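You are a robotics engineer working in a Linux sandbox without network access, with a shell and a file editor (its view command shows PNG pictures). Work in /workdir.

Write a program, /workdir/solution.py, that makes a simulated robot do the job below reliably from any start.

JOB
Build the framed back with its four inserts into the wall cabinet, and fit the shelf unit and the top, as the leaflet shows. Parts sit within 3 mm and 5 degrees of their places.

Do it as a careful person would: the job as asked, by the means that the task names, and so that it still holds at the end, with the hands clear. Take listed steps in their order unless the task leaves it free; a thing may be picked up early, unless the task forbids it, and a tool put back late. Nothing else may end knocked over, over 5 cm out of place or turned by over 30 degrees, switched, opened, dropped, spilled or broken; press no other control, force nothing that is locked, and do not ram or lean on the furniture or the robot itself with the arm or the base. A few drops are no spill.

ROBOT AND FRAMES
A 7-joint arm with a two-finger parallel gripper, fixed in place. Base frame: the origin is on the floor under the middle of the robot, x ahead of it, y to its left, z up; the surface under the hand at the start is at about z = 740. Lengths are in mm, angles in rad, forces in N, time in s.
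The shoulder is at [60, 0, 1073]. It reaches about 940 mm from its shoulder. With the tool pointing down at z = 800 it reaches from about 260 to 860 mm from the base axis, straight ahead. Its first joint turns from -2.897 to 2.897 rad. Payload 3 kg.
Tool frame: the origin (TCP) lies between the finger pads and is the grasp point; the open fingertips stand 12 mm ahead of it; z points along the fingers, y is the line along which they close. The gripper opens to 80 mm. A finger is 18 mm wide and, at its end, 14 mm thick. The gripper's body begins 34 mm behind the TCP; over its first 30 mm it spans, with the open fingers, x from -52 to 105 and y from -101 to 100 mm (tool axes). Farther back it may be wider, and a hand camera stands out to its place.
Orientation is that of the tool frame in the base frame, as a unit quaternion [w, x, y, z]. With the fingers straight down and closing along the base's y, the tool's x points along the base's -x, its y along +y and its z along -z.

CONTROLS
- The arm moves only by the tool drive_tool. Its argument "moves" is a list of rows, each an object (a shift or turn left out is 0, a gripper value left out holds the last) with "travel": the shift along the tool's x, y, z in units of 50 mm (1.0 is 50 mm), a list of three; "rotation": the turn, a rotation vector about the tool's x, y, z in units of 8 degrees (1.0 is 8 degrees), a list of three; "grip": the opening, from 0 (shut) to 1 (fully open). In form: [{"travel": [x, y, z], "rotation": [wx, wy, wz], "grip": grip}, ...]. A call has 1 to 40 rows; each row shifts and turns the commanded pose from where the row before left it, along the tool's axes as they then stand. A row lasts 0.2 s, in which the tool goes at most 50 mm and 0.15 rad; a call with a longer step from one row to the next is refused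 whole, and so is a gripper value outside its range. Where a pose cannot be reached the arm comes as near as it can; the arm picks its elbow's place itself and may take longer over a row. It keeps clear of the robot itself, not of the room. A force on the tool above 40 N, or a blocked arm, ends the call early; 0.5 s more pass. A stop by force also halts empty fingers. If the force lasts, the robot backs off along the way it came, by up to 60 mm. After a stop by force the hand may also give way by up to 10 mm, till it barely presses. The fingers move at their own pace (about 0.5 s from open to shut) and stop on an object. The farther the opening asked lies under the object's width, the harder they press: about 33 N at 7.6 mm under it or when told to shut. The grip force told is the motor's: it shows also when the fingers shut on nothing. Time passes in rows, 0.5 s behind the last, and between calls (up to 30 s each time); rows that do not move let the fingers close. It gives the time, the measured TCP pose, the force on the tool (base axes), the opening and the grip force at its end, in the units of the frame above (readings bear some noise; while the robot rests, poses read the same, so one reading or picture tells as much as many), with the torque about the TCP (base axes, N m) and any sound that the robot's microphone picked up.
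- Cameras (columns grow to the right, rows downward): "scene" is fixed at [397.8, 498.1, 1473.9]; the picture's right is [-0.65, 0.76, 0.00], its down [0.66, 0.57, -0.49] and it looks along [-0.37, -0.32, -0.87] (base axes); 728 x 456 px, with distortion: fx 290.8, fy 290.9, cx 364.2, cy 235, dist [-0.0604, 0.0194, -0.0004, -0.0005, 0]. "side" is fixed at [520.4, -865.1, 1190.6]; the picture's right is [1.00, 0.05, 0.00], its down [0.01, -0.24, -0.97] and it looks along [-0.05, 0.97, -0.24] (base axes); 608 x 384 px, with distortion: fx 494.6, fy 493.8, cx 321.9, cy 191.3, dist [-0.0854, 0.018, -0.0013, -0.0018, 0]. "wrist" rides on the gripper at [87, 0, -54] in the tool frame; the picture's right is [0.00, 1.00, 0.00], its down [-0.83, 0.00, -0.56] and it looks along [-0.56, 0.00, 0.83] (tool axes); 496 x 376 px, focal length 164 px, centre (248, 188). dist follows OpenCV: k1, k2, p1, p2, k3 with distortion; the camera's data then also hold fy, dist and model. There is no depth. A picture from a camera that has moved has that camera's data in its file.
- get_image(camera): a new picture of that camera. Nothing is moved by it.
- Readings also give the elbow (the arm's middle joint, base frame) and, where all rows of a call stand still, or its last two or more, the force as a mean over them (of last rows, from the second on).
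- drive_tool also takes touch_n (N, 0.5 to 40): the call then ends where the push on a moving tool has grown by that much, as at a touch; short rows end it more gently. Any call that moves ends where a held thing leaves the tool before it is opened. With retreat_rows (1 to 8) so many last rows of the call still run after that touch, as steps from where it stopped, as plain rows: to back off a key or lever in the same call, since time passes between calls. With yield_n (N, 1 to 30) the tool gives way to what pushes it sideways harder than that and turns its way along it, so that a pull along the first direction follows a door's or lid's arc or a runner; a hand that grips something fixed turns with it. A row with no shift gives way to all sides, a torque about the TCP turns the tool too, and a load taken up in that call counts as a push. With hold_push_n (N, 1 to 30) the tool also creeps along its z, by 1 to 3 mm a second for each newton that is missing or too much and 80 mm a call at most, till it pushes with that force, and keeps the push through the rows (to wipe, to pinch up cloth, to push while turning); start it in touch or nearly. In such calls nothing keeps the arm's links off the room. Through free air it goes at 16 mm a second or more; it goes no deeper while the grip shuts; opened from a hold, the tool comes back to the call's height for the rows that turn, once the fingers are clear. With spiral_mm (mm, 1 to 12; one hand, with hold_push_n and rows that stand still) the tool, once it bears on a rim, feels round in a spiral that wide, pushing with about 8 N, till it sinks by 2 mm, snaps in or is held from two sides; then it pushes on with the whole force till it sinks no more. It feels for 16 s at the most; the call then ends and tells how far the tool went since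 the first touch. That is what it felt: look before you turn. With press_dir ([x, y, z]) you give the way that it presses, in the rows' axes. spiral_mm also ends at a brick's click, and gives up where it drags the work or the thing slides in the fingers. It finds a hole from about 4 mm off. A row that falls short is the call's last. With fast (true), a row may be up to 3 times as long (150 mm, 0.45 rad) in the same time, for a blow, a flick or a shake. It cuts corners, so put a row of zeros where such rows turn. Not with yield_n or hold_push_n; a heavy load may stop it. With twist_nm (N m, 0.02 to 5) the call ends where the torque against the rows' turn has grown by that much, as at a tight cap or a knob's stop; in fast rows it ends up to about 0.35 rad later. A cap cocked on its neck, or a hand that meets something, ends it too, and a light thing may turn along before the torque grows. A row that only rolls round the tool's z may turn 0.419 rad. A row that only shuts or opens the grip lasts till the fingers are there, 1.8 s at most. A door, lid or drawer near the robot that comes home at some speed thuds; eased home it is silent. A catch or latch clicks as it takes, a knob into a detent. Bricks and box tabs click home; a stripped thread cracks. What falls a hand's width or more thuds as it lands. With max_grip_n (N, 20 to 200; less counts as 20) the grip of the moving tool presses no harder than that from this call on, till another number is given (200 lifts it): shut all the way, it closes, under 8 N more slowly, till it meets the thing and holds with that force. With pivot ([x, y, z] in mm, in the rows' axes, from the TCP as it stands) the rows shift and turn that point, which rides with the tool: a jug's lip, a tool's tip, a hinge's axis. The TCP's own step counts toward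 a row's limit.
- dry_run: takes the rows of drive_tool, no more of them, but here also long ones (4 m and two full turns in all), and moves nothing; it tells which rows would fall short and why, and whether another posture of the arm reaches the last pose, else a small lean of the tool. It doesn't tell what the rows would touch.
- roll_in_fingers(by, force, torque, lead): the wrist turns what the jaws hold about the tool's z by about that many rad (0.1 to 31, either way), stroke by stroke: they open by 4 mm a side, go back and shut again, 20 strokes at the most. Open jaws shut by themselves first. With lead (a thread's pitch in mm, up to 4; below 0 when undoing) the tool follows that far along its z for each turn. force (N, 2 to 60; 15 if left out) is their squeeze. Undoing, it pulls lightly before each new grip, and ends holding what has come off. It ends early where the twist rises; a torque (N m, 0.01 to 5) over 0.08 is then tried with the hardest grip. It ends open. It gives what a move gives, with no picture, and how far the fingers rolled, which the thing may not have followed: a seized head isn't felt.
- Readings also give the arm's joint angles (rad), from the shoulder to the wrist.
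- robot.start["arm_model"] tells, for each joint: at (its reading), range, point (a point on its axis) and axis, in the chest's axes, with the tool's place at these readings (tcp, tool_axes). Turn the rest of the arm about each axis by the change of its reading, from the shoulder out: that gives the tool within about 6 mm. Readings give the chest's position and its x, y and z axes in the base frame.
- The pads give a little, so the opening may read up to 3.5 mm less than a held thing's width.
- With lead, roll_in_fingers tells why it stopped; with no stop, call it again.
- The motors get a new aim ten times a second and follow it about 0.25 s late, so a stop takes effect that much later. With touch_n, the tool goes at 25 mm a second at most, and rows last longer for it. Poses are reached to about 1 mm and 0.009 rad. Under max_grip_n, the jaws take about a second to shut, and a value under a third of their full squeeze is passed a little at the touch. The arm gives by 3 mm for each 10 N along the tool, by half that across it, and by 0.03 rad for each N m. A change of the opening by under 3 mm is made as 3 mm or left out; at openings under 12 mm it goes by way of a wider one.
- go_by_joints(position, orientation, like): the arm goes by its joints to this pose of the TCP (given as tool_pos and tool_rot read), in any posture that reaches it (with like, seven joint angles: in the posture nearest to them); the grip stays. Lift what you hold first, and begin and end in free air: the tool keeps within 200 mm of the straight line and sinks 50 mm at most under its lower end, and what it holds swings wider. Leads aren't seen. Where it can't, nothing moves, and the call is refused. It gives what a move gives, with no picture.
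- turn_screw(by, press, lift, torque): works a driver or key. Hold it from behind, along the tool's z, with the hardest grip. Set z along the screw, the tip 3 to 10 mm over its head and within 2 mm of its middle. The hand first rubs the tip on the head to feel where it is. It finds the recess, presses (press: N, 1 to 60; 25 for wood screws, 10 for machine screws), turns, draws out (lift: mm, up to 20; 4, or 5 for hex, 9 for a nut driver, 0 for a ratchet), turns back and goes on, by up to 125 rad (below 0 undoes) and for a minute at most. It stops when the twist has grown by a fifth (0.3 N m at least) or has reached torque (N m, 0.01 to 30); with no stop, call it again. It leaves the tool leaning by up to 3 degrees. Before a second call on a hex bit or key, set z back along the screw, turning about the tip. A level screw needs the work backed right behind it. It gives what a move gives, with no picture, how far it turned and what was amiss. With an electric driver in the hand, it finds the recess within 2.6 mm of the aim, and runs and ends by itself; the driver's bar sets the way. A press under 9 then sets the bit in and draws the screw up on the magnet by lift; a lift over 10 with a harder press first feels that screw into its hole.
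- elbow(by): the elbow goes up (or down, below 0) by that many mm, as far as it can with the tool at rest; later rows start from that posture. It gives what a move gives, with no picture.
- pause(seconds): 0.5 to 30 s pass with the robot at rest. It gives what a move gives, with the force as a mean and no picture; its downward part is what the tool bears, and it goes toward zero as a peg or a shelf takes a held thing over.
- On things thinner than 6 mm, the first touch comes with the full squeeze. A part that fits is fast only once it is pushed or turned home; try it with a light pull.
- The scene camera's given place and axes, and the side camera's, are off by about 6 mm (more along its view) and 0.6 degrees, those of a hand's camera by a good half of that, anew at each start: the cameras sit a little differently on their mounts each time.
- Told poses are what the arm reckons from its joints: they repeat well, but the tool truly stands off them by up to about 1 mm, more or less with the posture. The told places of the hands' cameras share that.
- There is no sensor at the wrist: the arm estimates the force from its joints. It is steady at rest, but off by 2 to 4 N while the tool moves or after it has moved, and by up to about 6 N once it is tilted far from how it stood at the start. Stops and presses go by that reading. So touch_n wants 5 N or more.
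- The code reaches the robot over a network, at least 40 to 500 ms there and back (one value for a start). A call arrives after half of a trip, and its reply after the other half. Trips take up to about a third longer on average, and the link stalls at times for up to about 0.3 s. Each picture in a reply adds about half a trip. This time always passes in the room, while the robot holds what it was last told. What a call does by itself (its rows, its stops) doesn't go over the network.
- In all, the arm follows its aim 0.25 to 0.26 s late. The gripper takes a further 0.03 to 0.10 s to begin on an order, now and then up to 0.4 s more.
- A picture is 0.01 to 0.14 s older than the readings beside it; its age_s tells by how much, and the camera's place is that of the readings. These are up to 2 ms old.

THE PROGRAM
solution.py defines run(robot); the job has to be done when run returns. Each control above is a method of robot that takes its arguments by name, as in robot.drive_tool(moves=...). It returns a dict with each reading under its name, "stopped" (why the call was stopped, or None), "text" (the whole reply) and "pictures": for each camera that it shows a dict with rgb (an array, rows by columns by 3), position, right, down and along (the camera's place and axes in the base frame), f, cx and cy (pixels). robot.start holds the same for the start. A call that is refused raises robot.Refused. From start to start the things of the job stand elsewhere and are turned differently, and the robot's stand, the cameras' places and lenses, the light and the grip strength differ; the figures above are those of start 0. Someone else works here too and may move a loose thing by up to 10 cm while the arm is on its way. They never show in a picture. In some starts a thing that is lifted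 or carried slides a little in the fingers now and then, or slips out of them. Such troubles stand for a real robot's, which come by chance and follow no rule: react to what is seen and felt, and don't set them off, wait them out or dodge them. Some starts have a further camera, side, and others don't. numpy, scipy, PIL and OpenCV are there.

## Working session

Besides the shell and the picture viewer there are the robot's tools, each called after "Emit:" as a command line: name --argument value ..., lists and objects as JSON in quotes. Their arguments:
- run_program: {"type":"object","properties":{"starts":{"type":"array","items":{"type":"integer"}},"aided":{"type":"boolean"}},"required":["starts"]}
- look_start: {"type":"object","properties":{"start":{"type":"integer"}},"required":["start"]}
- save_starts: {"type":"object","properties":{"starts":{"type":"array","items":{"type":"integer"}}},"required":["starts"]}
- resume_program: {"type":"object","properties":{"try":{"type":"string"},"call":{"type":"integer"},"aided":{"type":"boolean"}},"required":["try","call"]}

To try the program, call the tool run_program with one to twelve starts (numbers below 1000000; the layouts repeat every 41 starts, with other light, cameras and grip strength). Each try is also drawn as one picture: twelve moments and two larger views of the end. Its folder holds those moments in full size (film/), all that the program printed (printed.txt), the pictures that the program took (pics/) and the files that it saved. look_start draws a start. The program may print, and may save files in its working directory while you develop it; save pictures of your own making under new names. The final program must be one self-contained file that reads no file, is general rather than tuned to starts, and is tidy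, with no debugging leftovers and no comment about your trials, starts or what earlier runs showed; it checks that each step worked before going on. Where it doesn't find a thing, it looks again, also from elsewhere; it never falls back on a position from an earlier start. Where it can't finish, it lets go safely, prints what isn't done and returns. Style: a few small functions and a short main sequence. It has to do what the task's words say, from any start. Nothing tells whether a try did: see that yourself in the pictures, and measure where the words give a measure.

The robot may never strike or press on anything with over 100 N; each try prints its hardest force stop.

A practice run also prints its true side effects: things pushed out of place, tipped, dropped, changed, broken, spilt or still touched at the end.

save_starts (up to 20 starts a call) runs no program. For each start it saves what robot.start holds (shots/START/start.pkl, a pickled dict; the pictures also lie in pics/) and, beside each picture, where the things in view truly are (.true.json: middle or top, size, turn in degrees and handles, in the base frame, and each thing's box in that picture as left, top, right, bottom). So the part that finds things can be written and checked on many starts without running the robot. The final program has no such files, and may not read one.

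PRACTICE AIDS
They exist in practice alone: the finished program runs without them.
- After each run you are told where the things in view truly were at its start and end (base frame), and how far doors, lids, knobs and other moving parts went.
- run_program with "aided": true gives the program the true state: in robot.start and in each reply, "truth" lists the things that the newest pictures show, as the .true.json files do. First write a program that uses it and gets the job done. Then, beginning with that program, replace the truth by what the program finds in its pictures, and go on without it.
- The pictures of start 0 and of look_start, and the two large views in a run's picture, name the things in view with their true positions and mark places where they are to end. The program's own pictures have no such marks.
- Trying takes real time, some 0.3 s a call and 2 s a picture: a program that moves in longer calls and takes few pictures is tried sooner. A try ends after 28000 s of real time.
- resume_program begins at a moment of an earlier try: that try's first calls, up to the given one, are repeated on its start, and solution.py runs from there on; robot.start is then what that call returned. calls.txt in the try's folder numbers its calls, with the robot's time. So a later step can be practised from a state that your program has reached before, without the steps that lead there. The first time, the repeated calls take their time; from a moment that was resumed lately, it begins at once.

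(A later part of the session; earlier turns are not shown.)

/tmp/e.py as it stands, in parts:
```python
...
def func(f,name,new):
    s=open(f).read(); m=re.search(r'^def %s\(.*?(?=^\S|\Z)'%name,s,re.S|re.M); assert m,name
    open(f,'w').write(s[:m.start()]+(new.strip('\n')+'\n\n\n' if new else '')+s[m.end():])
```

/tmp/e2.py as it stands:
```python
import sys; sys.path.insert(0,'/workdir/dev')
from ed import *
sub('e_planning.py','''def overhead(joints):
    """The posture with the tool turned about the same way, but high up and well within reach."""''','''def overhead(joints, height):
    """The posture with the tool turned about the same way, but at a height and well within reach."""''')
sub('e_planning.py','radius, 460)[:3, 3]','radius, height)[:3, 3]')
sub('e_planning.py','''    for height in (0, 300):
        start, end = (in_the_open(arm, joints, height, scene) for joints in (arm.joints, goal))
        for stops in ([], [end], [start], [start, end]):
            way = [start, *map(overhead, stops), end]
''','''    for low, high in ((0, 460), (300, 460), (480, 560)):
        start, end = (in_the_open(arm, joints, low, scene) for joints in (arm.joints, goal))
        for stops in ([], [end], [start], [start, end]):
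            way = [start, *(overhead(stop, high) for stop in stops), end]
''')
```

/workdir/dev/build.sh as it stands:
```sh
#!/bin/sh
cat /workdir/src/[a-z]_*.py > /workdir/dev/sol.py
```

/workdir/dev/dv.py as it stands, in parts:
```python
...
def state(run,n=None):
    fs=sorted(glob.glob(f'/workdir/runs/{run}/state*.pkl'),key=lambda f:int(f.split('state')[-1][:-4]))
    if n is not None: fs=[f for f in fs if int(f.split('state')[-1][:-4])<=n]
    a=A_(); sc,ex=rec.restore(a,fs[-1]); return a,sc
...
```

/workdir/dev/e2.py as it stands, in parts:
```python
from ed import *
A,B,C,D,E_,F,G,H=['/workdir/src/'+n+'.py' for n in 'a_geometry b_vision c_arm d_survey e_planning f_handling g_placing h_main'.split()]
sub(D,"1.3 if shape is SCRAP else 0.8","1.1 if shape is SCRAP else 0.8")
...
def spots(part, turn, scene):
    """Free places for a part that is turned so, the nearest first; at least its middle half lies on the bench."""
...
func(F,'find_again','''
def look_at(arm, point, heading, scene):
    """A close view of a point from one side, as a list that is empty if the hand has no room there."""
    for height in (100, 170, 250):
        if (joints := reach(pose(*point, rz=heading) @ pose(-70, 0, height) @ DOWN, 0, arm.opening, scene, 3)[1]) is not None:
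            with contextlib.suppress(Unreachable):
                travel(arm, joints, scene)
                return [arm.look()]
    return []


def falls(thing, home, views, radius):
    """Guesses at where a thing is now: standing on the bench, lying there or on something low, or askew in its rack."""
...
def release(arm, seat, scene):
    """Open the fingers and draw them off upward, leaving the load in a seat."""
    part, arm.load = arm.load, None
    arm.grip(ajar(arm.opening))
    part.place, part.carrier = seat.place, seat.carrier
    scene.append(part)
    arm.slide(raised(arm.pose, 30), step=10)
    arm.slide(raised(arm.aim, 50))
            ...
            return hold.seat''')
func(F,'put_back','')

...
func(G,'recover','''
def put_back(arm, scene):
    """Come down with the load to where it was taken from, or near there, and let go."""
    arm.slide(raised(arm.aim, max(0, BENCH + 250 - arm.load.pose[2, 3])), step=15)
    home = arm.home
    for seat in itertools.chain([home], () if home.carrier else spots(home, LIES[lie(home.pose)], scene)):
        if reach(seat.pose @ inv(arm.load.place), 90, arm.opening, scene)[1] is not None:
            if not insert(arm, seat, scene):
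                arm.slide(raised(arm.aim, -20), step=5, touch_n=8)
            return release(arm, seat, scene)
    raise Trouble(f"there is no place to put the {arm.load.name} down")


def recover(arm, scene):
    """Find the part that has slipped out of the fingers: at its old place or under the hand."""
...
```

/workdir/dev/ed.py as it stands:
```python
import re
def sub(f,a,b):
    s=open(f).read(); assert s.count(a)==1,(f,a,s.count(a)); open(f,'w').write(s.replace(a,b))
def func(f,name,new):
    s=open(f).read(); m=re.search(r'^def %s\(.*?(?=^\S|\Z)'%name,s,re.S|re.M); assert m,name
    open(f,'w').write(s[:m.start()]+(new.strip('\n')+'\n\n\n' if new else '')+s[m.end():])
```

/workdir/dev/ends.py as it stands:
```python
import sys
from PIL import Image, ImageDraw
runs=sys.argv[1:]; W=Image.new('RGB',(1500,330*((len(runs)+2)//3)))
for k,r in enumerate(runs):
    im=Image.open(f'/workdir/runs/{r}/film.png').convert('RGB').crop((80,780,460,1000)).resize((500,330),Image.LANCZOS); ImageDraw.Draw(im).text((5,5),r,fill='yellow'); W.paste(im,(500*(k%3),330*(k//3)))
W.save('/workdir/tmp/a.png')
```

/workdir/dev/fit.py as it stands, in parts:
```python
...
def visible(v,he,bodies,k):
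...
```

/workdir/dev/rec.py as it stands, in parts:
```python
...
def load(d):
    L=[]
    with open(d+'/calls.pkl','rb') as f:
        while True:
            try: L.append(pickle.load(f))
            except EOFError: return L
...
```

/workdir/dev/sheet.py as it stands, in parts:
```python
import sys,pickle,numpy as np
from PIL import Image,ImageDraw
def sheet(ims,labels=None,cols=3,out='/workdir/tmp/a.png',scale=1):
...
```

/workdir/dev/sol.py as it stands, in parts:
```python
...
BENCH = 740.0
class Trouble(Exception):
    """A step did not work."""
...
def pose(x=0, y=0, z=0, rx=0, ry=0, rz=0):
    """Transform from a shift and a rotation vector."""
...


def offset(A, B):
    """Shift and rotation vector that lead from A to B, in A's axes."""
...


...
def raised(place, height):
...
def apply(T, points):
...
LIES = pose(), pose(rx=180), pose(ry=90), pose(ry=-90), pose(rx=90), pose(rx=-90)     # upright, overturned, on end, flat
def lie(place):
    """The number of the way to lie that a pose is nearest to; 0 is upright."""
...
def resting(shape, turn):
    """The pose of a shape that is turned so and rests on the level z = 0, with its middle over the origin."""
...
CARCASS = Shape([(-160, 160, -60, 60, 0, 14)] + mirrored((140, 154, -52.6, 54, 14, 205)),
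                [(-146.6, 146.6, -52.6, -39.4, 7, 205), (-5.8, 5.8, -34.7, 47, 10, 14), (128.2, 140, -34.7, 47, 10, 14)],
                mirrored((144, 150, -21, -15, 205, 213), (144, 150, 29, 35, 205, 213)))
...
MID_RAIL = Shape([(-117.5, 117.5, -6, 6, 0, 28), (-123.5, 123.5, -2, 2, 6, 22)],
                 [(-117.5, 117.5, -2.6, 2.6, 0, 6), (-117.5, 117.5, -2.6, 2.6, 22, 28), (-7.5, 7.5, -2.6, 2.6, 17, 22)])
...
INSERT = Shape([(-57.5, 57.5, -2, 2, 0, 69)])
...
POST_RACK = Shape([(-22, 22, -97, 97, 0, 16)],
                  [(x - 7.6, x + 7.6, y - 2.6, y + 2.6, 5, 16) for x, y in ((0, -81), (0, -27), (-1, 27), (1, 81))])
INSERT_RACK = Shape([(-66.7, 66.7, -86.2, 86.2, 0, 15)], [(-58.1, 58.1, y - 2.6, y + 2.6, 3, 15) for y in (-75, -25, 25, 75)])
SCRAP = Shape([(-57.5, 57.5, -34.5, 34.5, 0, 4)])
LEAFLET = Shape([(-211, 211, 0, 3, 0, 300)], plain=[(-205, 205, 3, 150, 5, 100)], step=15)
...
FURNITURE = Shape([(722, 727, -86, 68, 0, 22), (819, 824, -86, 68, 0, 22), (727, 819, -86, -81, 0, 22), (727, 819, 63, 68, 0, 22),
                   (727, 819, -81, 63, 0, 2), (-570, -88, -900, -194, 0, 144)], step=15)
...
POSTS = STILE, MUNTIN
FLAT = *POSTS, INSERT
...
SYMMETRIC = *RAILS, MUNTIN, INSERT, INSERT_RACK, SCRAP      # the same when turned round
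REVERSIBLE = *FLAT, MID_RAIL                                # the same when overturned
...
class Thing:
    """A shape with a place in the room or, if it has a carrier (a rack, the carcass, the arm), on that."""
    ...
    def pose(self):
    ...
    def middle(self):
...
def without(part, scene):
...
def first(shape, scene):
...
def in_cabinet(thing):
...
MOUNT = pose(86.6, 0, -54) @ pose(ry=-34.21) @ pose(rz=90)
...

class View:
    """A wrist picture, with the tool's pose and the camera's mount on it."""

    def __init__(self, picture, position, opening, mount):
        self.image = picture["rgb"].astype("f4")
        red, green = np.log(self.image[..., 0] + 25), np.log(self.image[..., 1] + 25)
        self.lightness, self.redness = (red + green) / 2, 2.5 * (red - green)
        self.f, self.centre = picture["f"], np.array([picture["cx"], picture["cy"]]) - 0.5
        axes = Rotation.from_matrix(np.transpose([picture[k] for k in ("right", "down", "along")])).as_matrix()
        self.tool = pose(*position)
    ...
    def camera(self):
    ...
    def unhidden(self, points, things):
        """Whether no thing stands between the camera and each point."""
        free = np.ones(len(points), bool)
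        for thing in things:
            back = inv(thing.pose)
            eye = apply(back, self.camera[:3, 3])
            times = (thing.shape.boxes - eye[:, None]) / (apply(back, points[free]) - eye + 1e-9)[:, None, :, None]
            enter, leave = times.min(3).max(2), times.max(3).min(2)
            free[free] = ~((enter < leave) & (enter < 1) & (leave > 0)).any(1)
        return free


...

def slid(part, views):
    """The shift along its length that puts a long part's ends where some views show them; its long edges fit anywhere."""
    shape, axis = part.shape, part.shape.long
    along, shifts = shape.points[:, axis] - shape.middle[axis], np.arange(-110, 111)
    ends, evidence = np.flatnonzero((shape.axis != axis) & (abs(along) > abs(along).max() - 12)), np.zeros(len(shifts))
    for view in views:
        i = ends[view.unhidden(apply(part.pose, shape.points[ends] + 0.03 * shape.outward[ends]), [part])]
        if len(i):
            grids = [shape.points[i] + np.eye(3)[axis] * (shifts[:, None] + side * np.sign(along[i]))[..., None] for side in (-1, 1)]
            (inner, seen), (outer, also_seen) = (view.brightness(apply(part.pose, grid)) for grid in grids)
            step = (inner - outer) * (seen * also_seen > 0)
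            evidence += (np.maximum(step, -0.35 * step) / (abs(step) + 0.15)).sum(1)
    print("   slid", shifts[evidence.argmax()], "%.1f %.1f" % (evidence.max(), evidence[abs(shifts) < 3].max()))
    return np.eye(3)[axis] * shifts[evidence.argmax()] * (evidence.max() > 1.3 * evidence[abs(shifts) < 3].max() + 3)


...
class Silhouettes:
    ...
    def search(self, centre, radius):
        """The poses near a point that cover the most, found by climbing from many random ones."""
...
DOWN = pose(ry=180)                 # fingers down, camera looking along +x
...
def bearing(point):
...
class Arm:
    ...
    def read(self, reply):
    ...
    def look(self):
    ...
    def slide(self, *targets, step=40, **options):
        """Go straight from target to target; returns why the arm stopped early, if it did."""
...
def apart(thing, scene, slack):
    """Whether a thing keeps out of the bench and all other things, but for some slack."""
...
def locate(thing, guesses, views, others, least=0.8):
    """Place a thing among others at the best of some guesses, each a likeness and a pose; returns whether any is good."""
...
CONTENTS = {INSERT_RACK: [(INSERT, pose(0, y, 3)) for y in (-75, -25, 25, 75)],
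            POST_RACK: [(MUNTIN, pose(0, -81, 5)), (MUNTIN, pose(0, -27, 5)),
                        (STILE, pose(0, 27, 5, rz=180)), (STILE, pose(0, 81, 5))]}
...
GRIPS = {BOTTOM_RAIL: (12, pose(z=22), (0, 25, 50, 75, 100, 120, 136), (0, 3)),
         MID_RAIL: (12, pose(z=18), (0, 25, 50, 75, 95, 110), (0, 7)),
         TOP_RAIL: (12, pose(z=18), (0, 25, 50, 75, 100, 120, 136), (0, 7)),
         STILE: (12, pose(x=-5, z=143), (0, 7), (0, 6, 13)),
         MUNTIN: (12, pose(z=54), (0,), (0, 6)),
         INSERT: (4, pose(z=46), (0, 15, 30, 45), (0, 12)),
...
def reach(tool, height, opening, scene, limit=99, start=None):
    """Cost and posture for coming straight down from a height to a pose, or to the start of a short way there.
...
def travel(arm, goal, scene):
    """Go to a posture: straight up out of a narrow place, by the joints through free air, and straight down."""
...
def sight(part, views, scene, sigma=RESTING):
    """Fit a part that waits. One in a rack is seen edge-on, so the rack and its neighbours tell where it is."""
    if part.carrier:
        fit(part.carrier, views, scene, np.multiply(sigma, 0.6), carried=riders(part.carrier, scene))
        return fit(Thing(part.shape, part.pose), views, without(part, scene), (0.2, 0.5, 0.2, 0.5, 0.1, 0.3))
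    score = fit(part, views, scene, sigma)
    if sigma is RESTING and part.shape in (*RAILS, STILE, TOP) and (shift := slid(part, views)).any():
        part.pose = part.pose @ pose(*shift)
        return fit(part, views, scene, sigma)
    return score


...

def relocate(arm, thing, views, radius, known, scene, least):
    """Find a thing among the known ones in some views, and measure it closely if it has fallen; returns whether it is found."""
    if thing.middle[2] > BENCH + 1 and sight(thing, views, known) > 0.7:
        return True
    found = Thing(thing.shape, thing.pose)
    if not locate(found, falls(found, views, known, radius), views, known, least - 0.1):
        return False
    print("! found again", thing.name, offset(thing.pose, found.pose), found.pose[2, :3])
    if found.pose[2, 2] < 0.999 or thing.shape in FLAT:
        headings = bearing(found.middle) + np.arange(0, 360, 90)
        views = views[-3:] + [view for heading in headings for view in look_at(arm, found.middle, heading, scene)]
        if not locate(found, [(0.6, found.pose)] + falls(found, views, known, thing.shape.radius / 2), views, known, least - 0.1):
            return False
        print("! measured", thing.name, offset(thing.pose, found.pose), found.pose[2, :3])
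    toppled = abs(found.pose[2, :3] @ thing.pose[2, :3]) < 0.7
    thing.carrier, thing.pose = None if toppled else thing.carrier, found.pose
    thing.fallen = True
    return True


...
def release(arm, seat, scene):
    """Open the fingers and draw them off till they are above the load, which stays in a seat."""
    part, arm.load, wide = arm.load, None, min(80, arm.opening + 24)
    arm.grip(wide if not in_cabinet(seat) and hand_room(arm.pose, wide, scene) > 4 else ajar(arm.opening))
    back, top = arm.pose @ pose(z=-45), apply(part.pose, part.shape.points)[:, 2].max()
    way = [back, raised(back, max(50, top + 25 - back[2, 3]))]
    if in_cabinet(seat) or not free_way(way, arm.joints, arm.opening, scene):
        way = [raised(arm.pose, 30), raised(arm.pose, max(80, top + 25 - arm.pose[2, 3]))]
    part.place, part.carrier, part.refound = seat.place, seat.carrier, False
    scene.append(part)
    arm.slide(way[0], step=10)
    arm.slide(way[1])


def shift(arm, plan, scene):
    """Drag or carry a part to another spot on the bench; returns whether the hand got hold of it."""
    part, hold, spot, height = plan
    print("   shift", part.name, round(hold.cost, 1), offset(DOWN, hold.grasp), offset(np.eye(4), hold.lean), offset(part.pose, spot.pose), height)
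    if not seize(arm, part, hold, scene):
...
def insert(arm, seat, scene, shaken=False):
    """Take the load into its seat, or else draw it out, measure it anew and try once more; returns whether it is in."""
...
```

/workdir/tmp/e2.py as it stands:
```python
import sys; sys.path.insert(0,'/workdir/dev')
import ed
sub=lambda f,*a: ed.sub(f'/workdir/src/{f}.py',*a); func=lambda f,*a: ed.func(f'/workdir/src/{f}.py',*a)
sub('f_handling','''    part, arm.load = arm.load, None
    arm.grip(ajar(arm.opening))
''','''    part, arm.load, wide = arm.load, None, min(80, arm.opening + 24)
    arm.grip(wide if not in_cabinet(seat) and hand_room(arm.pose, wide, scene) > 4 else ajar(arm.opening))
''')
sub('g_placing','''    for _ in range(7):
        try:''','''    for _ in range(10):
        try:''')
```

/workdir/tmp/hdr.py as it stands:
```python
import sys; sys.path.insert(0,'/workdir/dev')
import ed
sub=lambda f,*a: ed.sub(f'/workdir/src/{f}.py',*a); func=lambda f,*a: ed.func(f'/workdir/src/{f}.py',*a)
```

```bash
cd /workdir/dev && python3 t111.py 052_start517 '[587,600,603,613,616,622,629,636,639,650,807,815]' 4 0.95
```

```text
(no output)
```

View /workdir/tmp/a.png

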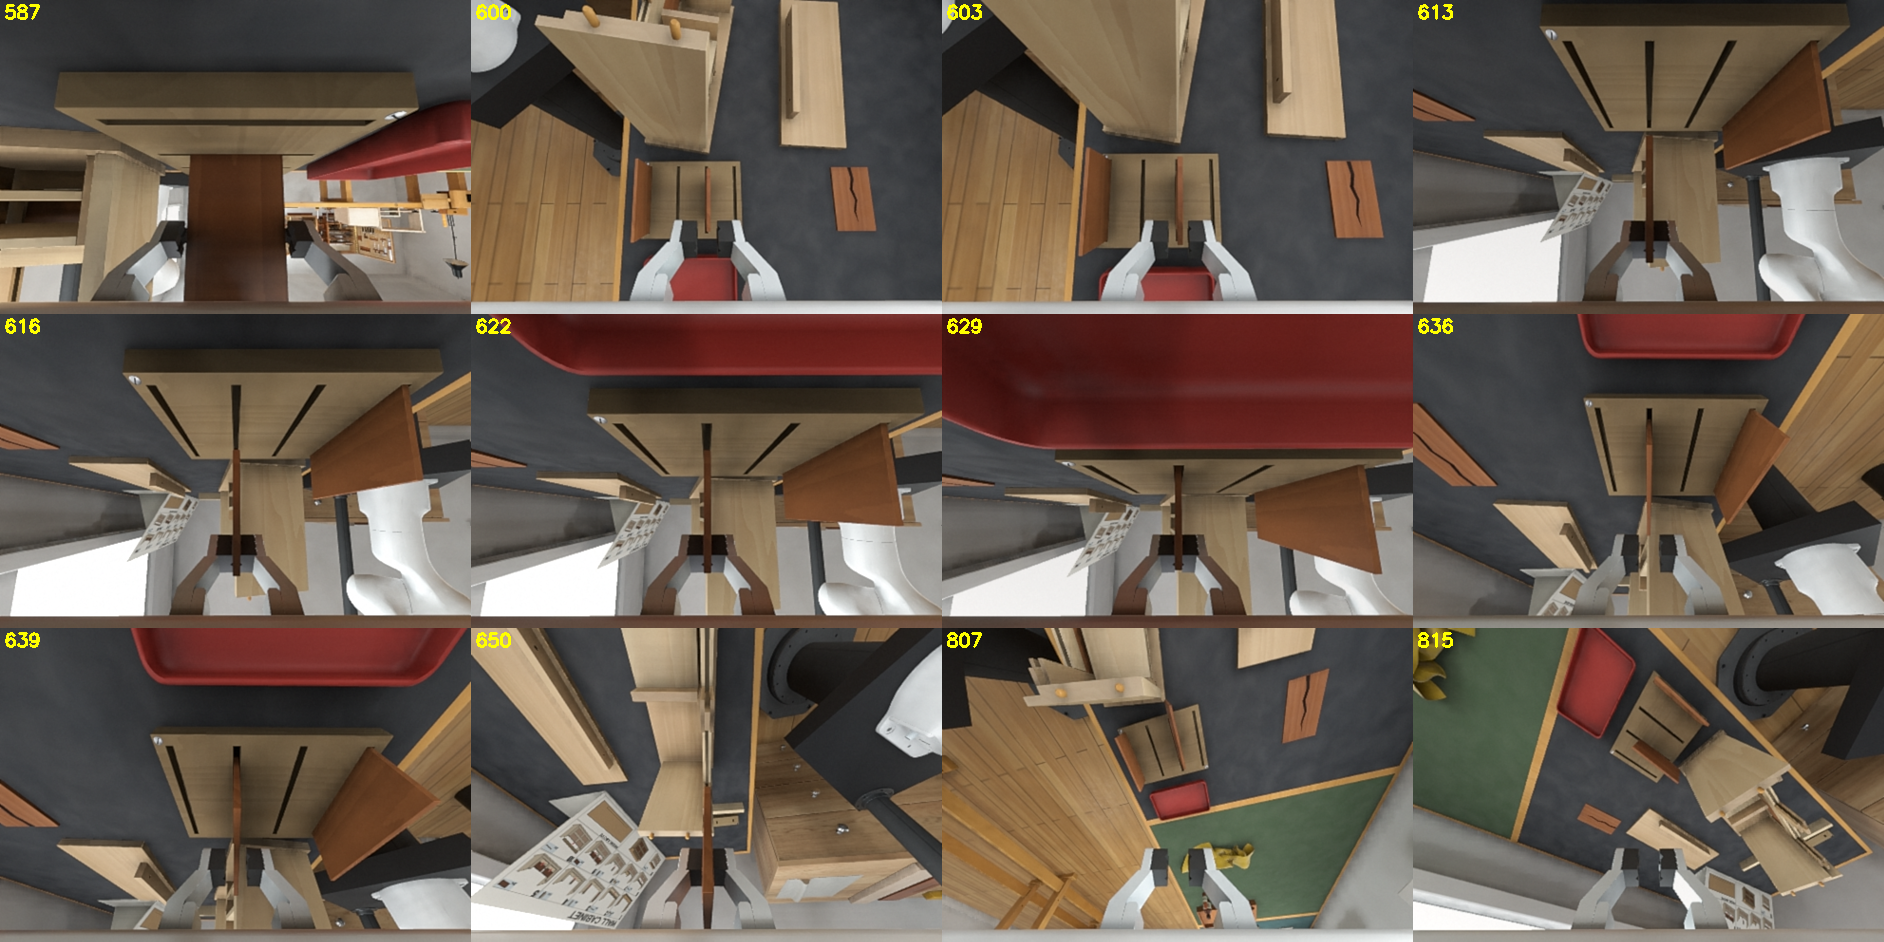

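```bash
cd /workdir/dev && cat > t140.py <<'E'
from dv import *
import re
tot=miss=0
for d in sorted(glob.glob('/workdir/runs/0[345]*')):
    run=os.path.basename(d)
    if run<'038' or not os.path.exists(d+'/log.txt') or not glob.glob(d+'/state*.pkl'): continue
    try: a,sc=state(run,None)
    except Exception as e: continue
    tot+=1; miss+=first(SCRAP,sc) is None
    L=open(d+'/log.txt').read().split('\n'); prac=False
    for i,l in enumerate(L):
        if 'practice drop' in l: prac=True
        if 'gripped' in l: g=i
        if l.startswith('! dropped'):
            if not prac:
                p,h=[np.array(x.split(),float) for x in re.findall(r'\[([^\]]*)\]',l)]
                c=apply(inv(sc[0].pose),p)
                calls=[x for x in L[g:i] if x.startswith('  #')]
                ts=[float(re.search(r't=([\d.]+)',x).group(1)) for x in calls if 't=' in x]
                print(run,l.split(' at ')[0][10:].ljust(12),'home %4.0f z %4.0f'%(norm((p-h)[:2]),p[2]-BENCH),'carc',c[:2].round(),len(calls),'calls %.0fs'%(ts[-1]-ts[0]),calls[-1].split()[1])
            prac=False
print(tot,miss)
E
python3 t140.py
```

```text
041_start378 middle rail  home    2 z   50 carc [-269.   13.] 2 calls 1s drive
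041_start388 top          home    1 z  108 carc [ -0. 237.] 2 calls 1s drive
041_start396 insert       home    1 z  127 carc [268.   1.] 2 calls 1s drive
041_start406 stile        home    1 z  179 carc [-323.  -31.] 2 calls 1s drive
042_start410 insert       home    0 z  126 carc [249.  -1.] 3 calls 2s go_by
042_start410 insert       home   15 z  174 carc [252. -36.] 3 calls 3s go_by
042_start412 insert       home  139 z  411 carc [143. -96.] 4 calls 4s go_by
042_start413 bottom rail  home  240 z  173 carc [ -6. -67.] 10 calls 19s drive
042_start413 bottom rail  home    1 z   97 carc [   2. -106.] 2 calls 1s drive
042_start413 stile        home    1 z  178 carc [-359.   -2.] 2 calls 1s drive
042_start420 insert       home    0 z  127 carc [274.  21.] 2 calls 1s drive
042_start422 bottom rail  home    4 z  416 carc [-416.  141.] 5 calls 10s go_by
042_start424 insert       home    0 z  127 carc [-232. -143.] 2 calls 1s drive
042_start424 shelf unit   home    1 z   75 carc [-300. -323.] 1 calls 0s drive
043_start425 middle rail  home    2 z  104 carc [-245.   71.] 2 calls 1s drive
043_start428 insert       home    1 z  282 carc [-248.    0.] 3 calls 3s drive
043_start428 shelf unit   home    1 z  247 carc [-301. -113.] 3 calls 3s drive
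043_start428 insert       home    2 z  308 carc [-242.   50.] 3 calls 4s drive
043_start430 stile        home    1 z  179 carc [-344.  -35.] 2 calls 1s drive
043_start430 stile        home    0 z  169 carc [-412.  -28.] 3 calls 3s drive
043_start431 bottom rail  home  210 z   94 carc [ -4. -67.] 14 calls 28s drive
043_start431 middle rail  home    1 z  106 carc [-260.   16.] 2 calls 1s drive
043_start433 top rail     home    0 z  171 carc [-293.   54.] 3 calls 3s drive
043_start433 top          home    1 z  108 carc [ 22. 201.] 2 calls 1s drive
045_start452 insert       home  141 z  305 carc [145. 130.] 5 calls 6s go_by
045_start452 insert       home    1 z  216 carc [70. 35.] 3 calls 3s drive
045_start456 bottom rail  home  235 z  128 carc [ -4. -68.] 13 calls 24s drive
045_start456 muntin       home    2 z  287 carc [349.  56.] 3 calls 3s drive
045_start459 middle rail  home    0 z   45 carc [-270.   88.] 1 calls 0s drive
045_start459 middle rail  home    0 z   45 carc [-270.   84.] 1 calls 0s drive
045_start478 insert       home    1 z  308 carc [266.   2.] 3 calls 4s drive
045_start560 bottom rail  home    2 z  105 carc [-247.   75.] 2 calls 1s drive
045_start560 insert       home    1 z  211 carc [266.   2.] 3 calls 3s drive
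046_start462 bottom rail  home  240 z   81 carc [ -1. -68.] 9 calls 21s drive
046_start469 insert       home    0 z  128 carc [-253.  -50.] 2 calls 1s drive
047_start474 bottom rail  home    1 z  104 carc [ 19. 253.] 2 calls 1s drive
047_start474 bottom rail  home    5 z  250 carc [-16. 354.] 85 calls 139s go_by
047_start476 bottom rail  home    0 z  237 carc [-238.   44.] 3 calls 4s drive
047_start482 top rail     home    1 z  103 carc [-293.   67.] 2 calls 1s drive
048_start484 middle rail  home    1 z  224 carc [210.  65.] 3 calls 4s drive
048_start484 middle rail  home    1 z  105 carc [211.  67.] 2 calls 1s drive
048_start484 top rail     home   85 z  257 carc [207.   8.] 4 calls 6s go_by
048_start484 top rail     home    1 z  163 carc [280.  32.] 91 calls 171s drive
048_start493 top rail     home    1 z   44 carc [-301.  131.] 1 calls 0s drive
048_start493 top          home   35 z  175 carc [ 38. 265.] 3 calls 3s go_by
048_start494 middle rail  home    2 z  179 carc [-219.   11.] 2 calls 2s drive
048_start494 insert       home    0 z  192 carc [277. -36.] 3 calls 3s drive
051_start500 bottom rail  home    1 z  270 carc [-200.   69.] 3 calls 4s drive
051_start504 top rail     home    0 z  255 carc [137. 410.] 3 calls 4s drive
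051_start504 top rail     home    1 z  234 carc [126. 404.] 3 calls 4s drive
052_start509 bottom rail  home  249 z  103 carc [-15. -63.] 11 calls 22s drive
052_start509 middle rail  home    1 z  104 carc [-234.   91.] 2 calls 1s drive
052_start509 middle rail  home    0 z  165 carc [-230.   98.] 3 calls 3s drive
052_start510 stile        home  174 z  291 carc [ 192. -111.] 6 calls 9s go_by
052_start510 insert       home    1 z  183 carc [-242.   51.] 3 calls 2s drive
052_start512 insert       home    0 z  128 carc [262.  22.] 2 calls 1s drive
052_start513 shelf unit   home    0 z   89 carc [344. 223.] 2 calls 1s drive
052_start513 top rail     home   73 z  261 carc [-218.  -27.] 4 calls 5s go_by
052_start521 bottom rail  home    1 z  107 carc [-233.  -27.] 2 calls 1s drive
052_start521 bottom rail  home  227 z  298 carc [-12. -88.] 9 calls 15s go_by
052_start521 bottom rail  home    1 z   44 carc [   5. -117.] 1 calls 0s drive
052_start521 stile        home    1 z  179 carc [-367.    5.] 2 calls 1s drive
113 4
```

```bash
cd /workdir && (cat tmp/hdr.py; cat <<'E'
sub('b_vision','''        """Whether no thing stands between the camera and each point."""
        free = np.ones(len(points), bool)
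        for thing in things:
            back = inv(thing.pose)
            eye = apply(back, self.camera[:3, 3])
            times = (thing.shape.boxes - eye[:, None]) / (apply(back, points[free]) - eye + 1e-9)[:, None, :, None]
            enter, leave = times.min(3).max(2), times.max(3).min(2)
            free[free] = ~((enter < leave) & (enter < 1) & (leave > 0)).any(1)
        return free
''','''        return visible(self.camera, points, things)
''')
sub('b_vision','''class View:
''','''def visible(camera, points, things):
    """Whether no thing stands between a camera and each point."""
    free = np.ones(len(points), bool)
    for thing in things:
        back = inv(thing.pose)
        eye = apply(back, camera[:3, 3])
        times = (thing.shape.boxes - eye[:, None]) / (apply(back, points[free]) - eye + 1e-9)[:, None, :, None]
        enter, leave = times.min(3).max(2), times.max(3).min(2)
        free[free] = ~((enter < leave) & (enter < 1) & (leave > 0)).any(1)
    return free


class View:
''')
sub('b_vision','def slid(part, views):','def slid(part, views, scene):')
sub('b_vision','0.03 * shape.outward[ends]), [part])]','0.03 * shape.outward[ends]), [part] + scene)]')
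sub('f_handling','slid(part, views))','slid(part, views, scene))')
func('f_handling','look_at','''def look_at(arm, point, heading, scene):
    """A close view of a point from one side, as a list that is empty if the hand has no room or no clear view there."""
    screens = [thing for thing in scene if thing.shape in (CARCASS, LEAFLET, FURNITURE)]
    for height in (100, 170, 250):
        tool = pose(*point, rz=heading) @ pose(-70, 0, height) @ DOWN
        if visible(tool @ MOUNT, point + [(0, 0, 10)], screens)[0] and (joints := reach(tool, 0, arm.opening, scene, 3)[1]) is not None:
            with contextlib.suppress(Unreachable):
                travel(arm, joints, scene)
                return [arm.look()]
    return []
''')
func('f_handling','relocate','''def examine(arm, thing, views, known, scene, least):
    """The thing as close views from all sides show it, or None."""
    found, headings = Thing(thing.shape, thing.pose), bearing(thing.middle) + np.arange(0, 360, 90)
    views = views + [view for heading in headings for view in look_at(arm, thing.middle, heading, scene)]
    guesses = [(0.6, found.pose)] + falls(found, views, known, thing.shape.radius / 2)
    return found if locate(found, guesses, views, known, least) else None


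def relocate(arm, thing, views, radius, known, scene, least):
    """Find a thing among the known ones in some views, and measure it closely if it has fallen; returns whether it is found."""
    if thing.middle[2] > BENCH + 1 and sight(thing, views, known) > 0.7:
        return True
    found = Thing(thing.shape, thing.pose)
    if not locate(found, falls(found, views, known, radius), views, known, least - 0.1):
        return False
    print("! found again", thing.name, offset(thing.pose, found.pose), found.pose[2, :3])
    if found.pose[2, 2] < 0.999 or thing.shape in FLAT:
        if not (found := examine(arm, found, views[-3:], known, scene, least - 0.1)):
            return False
        print("! measured", thing.name, offset(thing.pose, found.pose), found.pose[2, :3])
    toppled = abs(found.pose[2, :3] @ thing.pose[2, :3]) < 0.7
    thing.carrier, thing.pose = None if toppled else thing.carrier, found.pose
    thing.fallen = True
    return True
''')
sub('f_handling','''    arm.slide(way[0], step=10)
    arm.slide(way[1])
''','''    arm.slide(way[0], step=10)
    arm.slide(way[1])
    if part.shape is INSERT and part.carrier and not in_cabinet(part) and not lie(part.pose):       # it may ride on its slot's end
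        found = examine(arm, part, [], without(part, scene), scene, 1)
        print("! examined", found and offset(part.pose, found.pose), found and found.middle - part.middle)
        if found and norm(found.middle - part.middle) > 2.5:
            part.pose = found.pose
''')
E
) > tmp/e2.py; python3 tmp/e2.py; dev/build.sh; sed -n 1600,1633p runs/052_start512/log.txt | tr -s ' ' | cut -c1-170; grep -nE "^!|hold ins|fit 0" runs/052_start512/log.txt | sed -n '/insert/,$p' | tr -s ' ' | cut -c1-150 | head -50
```

```text
 fit carcass 0.42 [-1.03 -1.75 -0.25 -0. 0. -0.16] 0.83 [ 1.52 -5.95 0.25 0. -0. 0.94]
 end [-3.81 0.23 13.95 -0.16 0.76 -0.64] left 14.7
 RETRY
 #1056 drive t=1554.8 p=[517.4, 242.2, 909.1] F=[-1.1, -1.3, -2.0] T=[0.33, -0.16, 0.16] w=4.2 
 #1057 drive t=1555.7 p=[516.3, 241.5, 909.0] F=[-2.0, 1.5, -1.0] T=[0.12, -0.22, 0.28] w=4.2 
 at [-2.5 0. 21.72 0. 0. 0. ] [-2.54 -1.12 20.54 -0.32 1.13 -0.04] 
 #1058 drive t=1556.9 p=[516.8, 241.8, 906.7] F=[-3.5, 0.5, 1.1] T=[-0.17, -0.27, 0.31] w=4.2 
 at [-2.5 0. 18.72 0. 0. 0. ] [-2.31 -0.52 18.36 -0.27 0.75 -0.1 ] 
 #1059 drive t=1558.2 p=[516.7, 241.9, 902.4] F=[-4.2, 2.7, 3.6] T=[-0.37, -0.38, 0.19] w=4.2 
 at [-2.5 0. 13. 0. 0. 0. ] [-2.27 -0.52 14.16 -0.21 0.4 -0.11] 
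 #1060 drive t=1559.4 p=[517.2, 242.3, 901.0] F=[-3.6, 1.2, 7.2] T=[-0.55, -0.48, 0.19] w=4.2 
 at [-2.5 0. 10. 0. 0. 0. ] [-2.19 0.12 12.84 -0.2 0.14 -0.11] 
 #1061 drive t=1560.5 p=[517.7, 241.9, 900.7] F=[-0.3, -1.5, 4.2] T=[-0.14, -0.17, 0.13] w=4.2 stopped in row 3: the force on the tool changed by as much a
 at [-2.5 0. -3. 0. 0. 0. ] [-1.45 0.4 12.62 0.04 -0.11 -0.26] STOP
 #1062 drive t=1563.8 p=[517.6, 241.8, 900.7] F=[-2.3, -0.1, 7.1] T=[-0.29, -0.39, 0.09] w=4.2 
 #1063 drive t=1565.0 p=[517.7, 241.7, 900.5] F=[-2.1, 0.5, 4.0] T=[-0.35, -0.29, 0.07] w=4.2 stopped in row 3: the force on the tool changed by as much a
 at [-2.5 0. -3. 0. 0. 0. ] [-1.25 0.27 12.44 -0.05 -0.18 -0.19] STOP
 #1065 picture
 held [ 0. -0.23 0. 0.06 -0. -0.08]
 fit carcass 0.85 [ 0.35 -1.29 -0.09 -0. -0. 0.11] 0.85 [ 0.58 -1.55 -0.11 0. -0. 0.19]
 end [-2.78 0.77 12.96 -0.03 0.06 -0.35] left 13.0
 RETRY
 #1066 drive t=1567.0 p=[518.2, 241.6, 908.7] F=[0.4, -0.4, -0.4] T=[0.12, 0.19, 0.02] w=4.2 
! put back
 #1067 drive t=1569.2 p=[519.4, 239.4, 1019.9] F=[-1.5, -2.4, -0.5] T=[0.16, -0.34, -0.02] w=4.2 
 #1068 drive t=1569.9 p=[519.3, 239.2, 1020.7] F=[-1.7, -2.5, -0.3] T=[0.2, -0.22, -0.12] w=4.2 
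 #1069 drive t=1575.1 p=[518.1, 241.6, 916.7] F=[-0.2, -3.2, 1.0] T=[0.08, -0.26, 0.0] w=4.2 stopped in row 23: the force on the tool changed by as much 
 #1070 drive t=1576.0 p=[517.6, 242.9, 916.5] F=[-0.9, -2.6, 1.4] T=[0.0, -0.12, 0.07] w=28.4 
 #1071 drive t=1577.6 p=[526.6, 229.3, 959.1] F=[-1.5, -3.5, 0.8] T=[0.36, -0.09, 0.05] w=28.4 
 #1072 drive t=1578.5 p=[526.1, 229.8, 1008.0] F=[-0.8, -2.8, 0.4] T=[0.09, -0.27, 0.05] w=28.4 
 #1073 drive t=1579.9 p=[525.9, 230.3, 1068.6] F=[0.0, -1.3, -0.3] T=[0.16, 0.11, 0.12] w=28.4 
Not done, as there is no place to put the insert down. Still to fit: insert, top rail, top.
== state 1073
! end
326: hold insert 10.6 [ -30. 0. -58. -0. -0. -180.] [0. 0. 0. 0. 0. 0.]
335: far fit 0.86 [ 0.02 -0.55 -0.21 -0.09 -0.03 -0.05]
338: near fit 0.83 [-0.07 -0.04 0.13 -0.04 -0.05 0.02]
347:! practice drop route
350:! dropped insert at [ 703.31 236.79 1013.54] home [765.11 168.3 777.73]
381:! found again insert [-11.89 65.12 56.05 81.47 -44.23 -52.17] [-0. 1. -0.]
432:! measured insert [-72.23 32.57 58.67 58.85 89.51 91.61] [-0. 1. 0.]
433: hold insert 1.5 [ 15. 0. -46. 0. 0. 0.] [0. 0. 0. 0. 0. 0.]
445: far fit 0.89 [ 0.58 -0.03 -0.16 -0. 0.03 0.05]
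448: near fit 0.83 [ 0.09 -0.01 0.22 0.03 0.04 0.01]
454:! dropped insert at [693.52 98.01 867.64] home [693.88 98.17 777.74]
476:! found again insert [-56.47 0.22 11.88 8. 12.31 -0.24] [-0.21 0.14 0.97]
512:! measured insert [-55.76 -0.14 11.34 7.72 11.59 -0.02] [-0.2 0.13 0.97]
513: hold insert 3.8 [ 15. 0. -46. 0. -12. 0.] [0. 0. 0. 0. 0. 0.]
525: far fit 0.80 [ 0.6 -0.61 -0.41 -0.08 -0.01 -0.02]
528: near fit 0.73 [ 0.22 -0.04 -0.19 -0.1 -0.02 -0.05]
601: hold insert 0.5 [ 15. 0. -46. 0. 0. 0.] [0. 0. 0. 0. 0. 0.]
609: far fit 0.90 [-0.32 0.33 0.4 0.07 -0.03 0.13]
612: near fit 0.82 [ 0.03 -0.07 0.04 0.06 0.01 0.01]
704: far fit 0.92 [-0.31 0.01 -0.19 -0.01 0.01 -0.33]
707: near fit 0.95 [ 0.11 0.02 0.12 -0.02 0.04 0.06]
789: far fit 0.90 [ 0.26 0.65 -0.23 -0.01 0.09 0.23]
792: near fit 0.91 [-0.16 -0.12 -0.13 -0.04 -0. 0.06]
843: far fit 0.82 [-0.52 0.18 0.14 -0.03 -0. -0.04]
846: near fit 0.83 [-0.09 -0.01 -0.05 -0.03 -0. 0.05]
855:! practice drop route
858:! dropped muntin at [329.13 458.3 956.83] home [218.68 504.81 785.63]
886:! found again muntin [ 0.8 -3.32 46.88 89.7 0.79 -0.54] [0. 1. 0.]
928:! measured muntin [ 0.55 -83.12 47.21 -90.11 1.3 1.25] [-0.01 -1. 0. ]
937: far fit 0.92 [-0.1 -0.27 -0.58 0.01 -0.16 0. ]
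940: near fit 0.93 [-0.24 0.22 -0.03 -0. 0.13 0. ]
973:! stood up muntin 0
982: far fit 0.81 [ 0.07 -1.02 0.24 0.07 -0. 0.03]
985: near fit 0.82 [-0.13 0.11 -0.31 0.07 0.02 -0.07]
1028: hold insert 1.2 [ 15. 0. -46. 0. -12. 0.] [0. 0. 0. 0. 0. 0.]
1035: far fit 0.32 [-0.08 0.06 0.21 0.1 0.02 0.04]
1062:! found again insert [ 0.32 -1.44 1.05 0.24 13.03 179.49] [0. 0.14 0.99]
1099:! measured insert [ 0. -0.8 -0.35 0.22 11.82 179.59] [0. 0.13 0.99]
1100: hold insert 1.2 [ -15. 0. -46. -18.82 -0. -179.01] [0. 0. 0. 0. 0. 0.]
1112: far fit 0.73 [-0.34 -0.17 -0.52 0.04 0.01 -0.01]
1115: near fit 0.72 [-0.19 0.08 0.08 0.05 0.01 0.04]
1174: hold insert 5.8 [-12.5 13.74 -34.5 85.58 32.85 32.85] [0. 0. 0. 0. 0. 0.]
1186: far fit 0.94 [ 0.57 -0.51 0.2 0.01 -0.01 -0.01]
1189: near fit 0.93 [-0.06 0.14 -0.08 0.02 0.03 0.02]
1222:! stood up insert 3
1223: hold insert -0.7 [-39.5 -0. -61. 73.21 0. 164.44] [0. 0. 0. 0. 0. 0.]
1232: far fit 0.68 [-0.17 0.78 0.9 0.07 0. 0.2 ]
1235: near fit 0.74 [-0.38 0.14 -0.01 0. 0. 0.27]
1305:! stood up insert 0
1306: hold insert 1.2 [ -15. 0. -46. -0. -0. -180.] [0. 0. 0. 0. 0. 0.]
```

```bash
cd /workdir && (cat tmp/hdr.py; cat <<'E'
func('e_planning','stands','''def slots(shape, turns, scene):
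    """The free seats in a rack for a part that is turned in one of some ways."""
    rack, parts = first(POST_RACK if shape in POSTS else INSERT_RACK, scene), [thing for thing in scene if thing.shape in GRIPS]
    sockets = [Thing(kind, place, rack) for kind, place in CONTENTS[rack.shape] if kind in (shape, INSERT)]
    seats = [Thing(shape, raised(socket.place, 6 * (shape is MID_RAIL)) @ resting(shape, turn), rack)
             for socket in vacant(sockets, scene) for turn in turns]
    return [seat for seat in seats if apart(seat, parts, 0)]


def stands(part, scene):
    """Seats in a rack or on the bench in which a quarter turn stands a fallen part upright, or at least on end."""
    shape, way = part.shape, lie(part.pose)
    on_end = way == 1 or (way > 3 and shape not in POSTS)
    turns = LIES[2:4] if on_end else LIES[:1 + (shape in REVERSIBLE)]
    if shape in FLAT or (shape is MID_RAIL and on_end):
        return slots(shape, turns, scene)
    return [spot for turn in turns for spot in itertools.islice(spots(part, turn, scene), 0, 40, 5)]
''')
func('g_placing','put_back','''def put_back(arm, scene):
    """Come down with the load to its rack, to where it was taken from or near there, and let go."""
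    arm.slide(raised(arm.aim, max(0, BENCH + 250 - arm.load.pose[2, 3])), step=15)
    home, shape, way = arm.home, arm.load.shape, lie(arm.home.pose)
    seats = slots(shape, (pose(), pose(rz=180))[:1 + (shape in SYMMETRIC)], scene) if shape in FLAT and not way else []
    seats += [home, *itertools.islice(spots(home, LIES[way], scene), 0 if home.carrier or seats else 60)]
    for limit, seat in itertools.product((12, 99), seats):
        if reach(seat.pose @ inv(arm.load.place), 90, arm.opening, scene, limit)[1] is not None:
            if not insert(arm, seat, scene, shaken=True):
                arm.slide(raised(arm.aim, -20), step=5, touch_n=8)
            return release(arm, seat, scene)
    raise Trouble(f"there is no place to put the {arm.load.name} down")
''')
E
) > tmp/e2.py; python3 tmp/e2.py; dev/build.sh; grep -n "slipped\|left the\|leaves" runs/052_start512/log.txt | head -3 | cut -c1-300; sed -n 448,456p runs/052_start512/log.txt | cut -c1-260; grep -n -A3 "gripped" runs/045_start560/log.txt | grep -B3 -A1 "w=0\." | cut -c1-220
```

```text
453:  #308 drive t=506.5 p=[704.2, 87.3, 878.8] F=[0.7, -0.8, -0.2] T=[0.35, 0.07, -0.16] w=0.0 stopped in row 2: the held thing left the tool; the commande
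   near fit 0.83 [ 0.09 -0.01  0.22  0.03  0.04  0.01]
  #305 drive t=502.6 p=[704.5, 87.2, 789.0] F=[-1.1, -1.2, 1.6] T=[0.29, -0.17, 0.07] w=13.0 
  #306 drive t=503.5 p=[704.4, 87.3, 788.9] F=[-1.2, -1.1, 1.8] T=[0.26, -0.17, 0.06] w=4.2 
   gripped 4.2 [ 0.13  0.26  0.36  0.04  0.05 -0.05]
  #307 drive t=505.3 p=[704.5, 86.9, 818.7] F=[0.2, -1.8, -0.3] T=[0.45, -0.07, -0.16] w=4.2 
  #308 drive t=506.5 p=[704.2, 87.3, 878.8] F=[0.7, -0.8, -0.2] T=[0.35, 0.07, -0.16] w=0.0 stopped in row 2: the held thing left the tool; the commande
! dropped insert at [693.52  98.01 867.64] home [693.88  98.17 777.74]
  #309 drive t=507.5 p=[704.0, 86.9, 938.6] F=[-1.1, -0.5, -0.3] T=[0.1, -0.18, 0.03] w=0.0 
   travel 40 2 [0, 0]
68:   gripped 11.9 [ 0.25 -0.38  0.16  0.06 -0.16 -0.11]
69-  #47 drive t=90.6 p=[370.0, 711.0, 795.8] F=[0.1, -2.3, -1.3] T=[0.17, 0.04, -0.18] w=11.9 
70-  #48 drive t=91.7 p=[370.0, 711.3, 855.2] F=[-0.2, -0.9, 0.1] T=[0.17, -0.01, -0.05] w=0.0 stopped in row 2: the held thing left the tool; the commande
71-! dropped bottom rail at [352.43 693.86 845.38] home [350.87 694.44 756.38]
```

```bash
cd /workdir/dev && python3 ends.py 042_start410 042_start420 043_start428 045_start452 045_start560 046_start455 046_start465 046_start470 046_start469; cd ..; for r in 042_start410 042_start420 043_start428 045_start452 045_start560 046_start455 046_start465 046_start470 046_start469; do echo "== $r"; grep -E "^!|Not done" runs/$r/log.txt | tail -9 | tr -s ' ' | cut -c1-120; done
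```

```text
== 042_start410
! practice drop low
! dropped stile at [445.86 529.7 826.76] home [438.67 526.66 745.96]
! stood up stile 0
! dropped insert at [587.82 62.06 866.04] home [587.75 62.29 776.34]
! found again insert [-17.77 0.67 6.54 11.15 -12.48 179.15] [ 0.12 -0.14 0.98]
! measured insert [-17.64 0.57 6.86 7.74 7.17 -0.16] [-0.12 0.14 0.98]
! dropped insert at [564.95 35.32 914.47] home [552.55 26.5 775.91]
Not done, as the insert is not found. Still to fit: insert, top rail, top.
! end
== 042_start420
! measured insert [ 0.62 -0.07 -5.33 -0.22 -0.52 -0.02] [0. 1. 0.]
! found again insert [ -0.22 -1.24 69.23 0.01 179.91 0.37] [0. 1. 0.]
! measured insert [ 0.52 0.21 -5.46 0.01 -0.33 0.03] [0. 1. 0.]
! found again insert [ -2.15 -1.44 71.1 0. 177.1 0.3 ] [-0. 1. -0.]
! measured insert [-0.04 -0.55 -0.38 0.07 0.06 0.1 ] [0. 1. 0.]
! found again insert [ -0.28 -1.35 68.92 0.16 179.86 0.17] [0. 1. 0.]
! measured insert [ 0.24 -0.57 -0.15 0.01 -0.02 -0.05] [0. 1. 0.]
Not done, as the insert cannot be picked up. Still to fit: insert, middle rail, shelf unit, muntin, insert, insert, top 
! end
== 043_start428
! practice drop low
! dropped shelf unit at [697.79 273.65 867.07] home [700.45 276.25 787.75]
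! found again shelf unit [10.27 0.14 0.12 0.12 0.03 -0.13] [ 0. -0. 1.]
! dropped shelf unit at [699.39 258.57 986.55] home [698.9 258.16 787.7 ]
! found again shelf unit [-22.36 24.83 0.88 0.12 -0.01 -32.93] [0. 0. 1.]
! dropped insert at [ 551.36 168.26 1048.09] home [553.11 168.61 777.09]
! practice drop route
Not done, as . Still to fit: insert, insert, top rail, top.
! end
== 045_start452
! put back
! stood up insert 0
! withdraw
! put back
! stood up insert 0
! withdraw
! put back
Not done, as there is no place to put the insert down. Still to fit: insert, insert, middle rail, shelf unit, muntin, in
! end
== 045_start560
! dropped bottom rail at [352.43 693.86 845.38] home [350.87 694.44 756.38]
! dropped insert at [657.88 274.86 950.55] home [658.48 274.95 778.13]
Not done, as the insert is not found. Still to fit: insert, middle rail, shelf unit, muntin, insert, insert, top rail, t
! end
== 046_start455
! measured insert [-13.22 -0.8 6.41 10.64 -11.06 179.33] [ 0.11 -0.13 0.99]
! found again middle rail [ 4.54 -1.46 15.24 1.93 -12.69 -179.4 ] [-0.03 0.14 0.99]
! measured middle rail [ 0.39 -0.05 0.86 0.23 0.32 -0.05] [-0. 0. 1.]
! found again middle rail [ 7.72 -1.23 16.39 -8.95 -0.42 0.08] [ 0.01 -0.15 0.99]
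! measured middle rail [ -0.29 -0.12 0.03 -0.1 -0.33 -179.84] [0. 0. 1.]
! practice drop low
! dropped insert at [596.51 319.75 810.13] home [591.77 325.91 757.96]
Not done, as the insert is not found. Still to fit: insert, insert, top rail, top.
! end
== 046_start465
! found again insert [-0.74 -7.05 0.4 0.03 -0.78 7.65] [-0.99 0.13 0.01]
! measured insert [-0.14 -6.82 -0.45 0.2 -0.35 7.55] [-0.99 0.13 0.01]
! rake insert [534.52 293.1 854.19] [-0. 0. -1.] [ 24.35 -26.51 0. ] False
! found again insert [ 51.16 84.67 69.55 59.6 -76.12 66.42] [0.09 1. 0.03]
! measured insert [ 50.84 84.6 69.73 60.14 -75.82 66.94] [0.09 1. 0.01]
! practice drop low
! dropped insert at [670.71 255.47 843.52] home [673.96 251.29 761.97]
Not done, as the insert is not found. Still to fit: insert, insert, top rail, top.
! end
== 046_start470
! rake insert [607.33 86.75 774.68] [-0.56 0. -0.83] [34.78 9.29 0. ] True
! found again insert [ 0.42 -0.8 -19.91 -0.05 -0.56 -0.06] [-0. 1. 0.]
! measured insert [ -0.26 -0.55 49.1 0.29 179.37 -0.13] [ 0. 1. -0.]
! found again insert [ -0.82 1.25 1.7 -0.82 -9.82 -179.66] [0.01 0.11 0.99]
! measured insert [ -0.1 0.66 0.13 0.08 -10.25 -179.53] [-0. 0.11 0.99]
! practice drop low
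! dropped insert at [631.5 111.81 828.85] home [625.98 117.73 756.01]
Not done, as the insert is not found. Still to fit: insert, insert, top rail, top.
! end
== 046_start469
! measured insert [ -0.22 -7.16 69.31 11.69 179.58 -0.1 ] [-0.99 0.13 0. ]
! stood up insert 0
! dropped insert at [623.74 240.08 867.91] home [623.52 240.28 777.72]
! found again insert [ -29.27 -0.84 7.7 -12.86 11.1 -178.92] [ 0.14 -0.13 0.98]
! measured insert [-29.02 -0.61 7.37 7.42 7.95 0.6 ] [-0.14 0.13 0.98]
! practice drop route
! dropped insert at [ 494.62 231.88 1047.65] home [516.76 133.43 777.95]
Not done, as the insert is not found. Still to fit: insert, top rail, top.
! end
```

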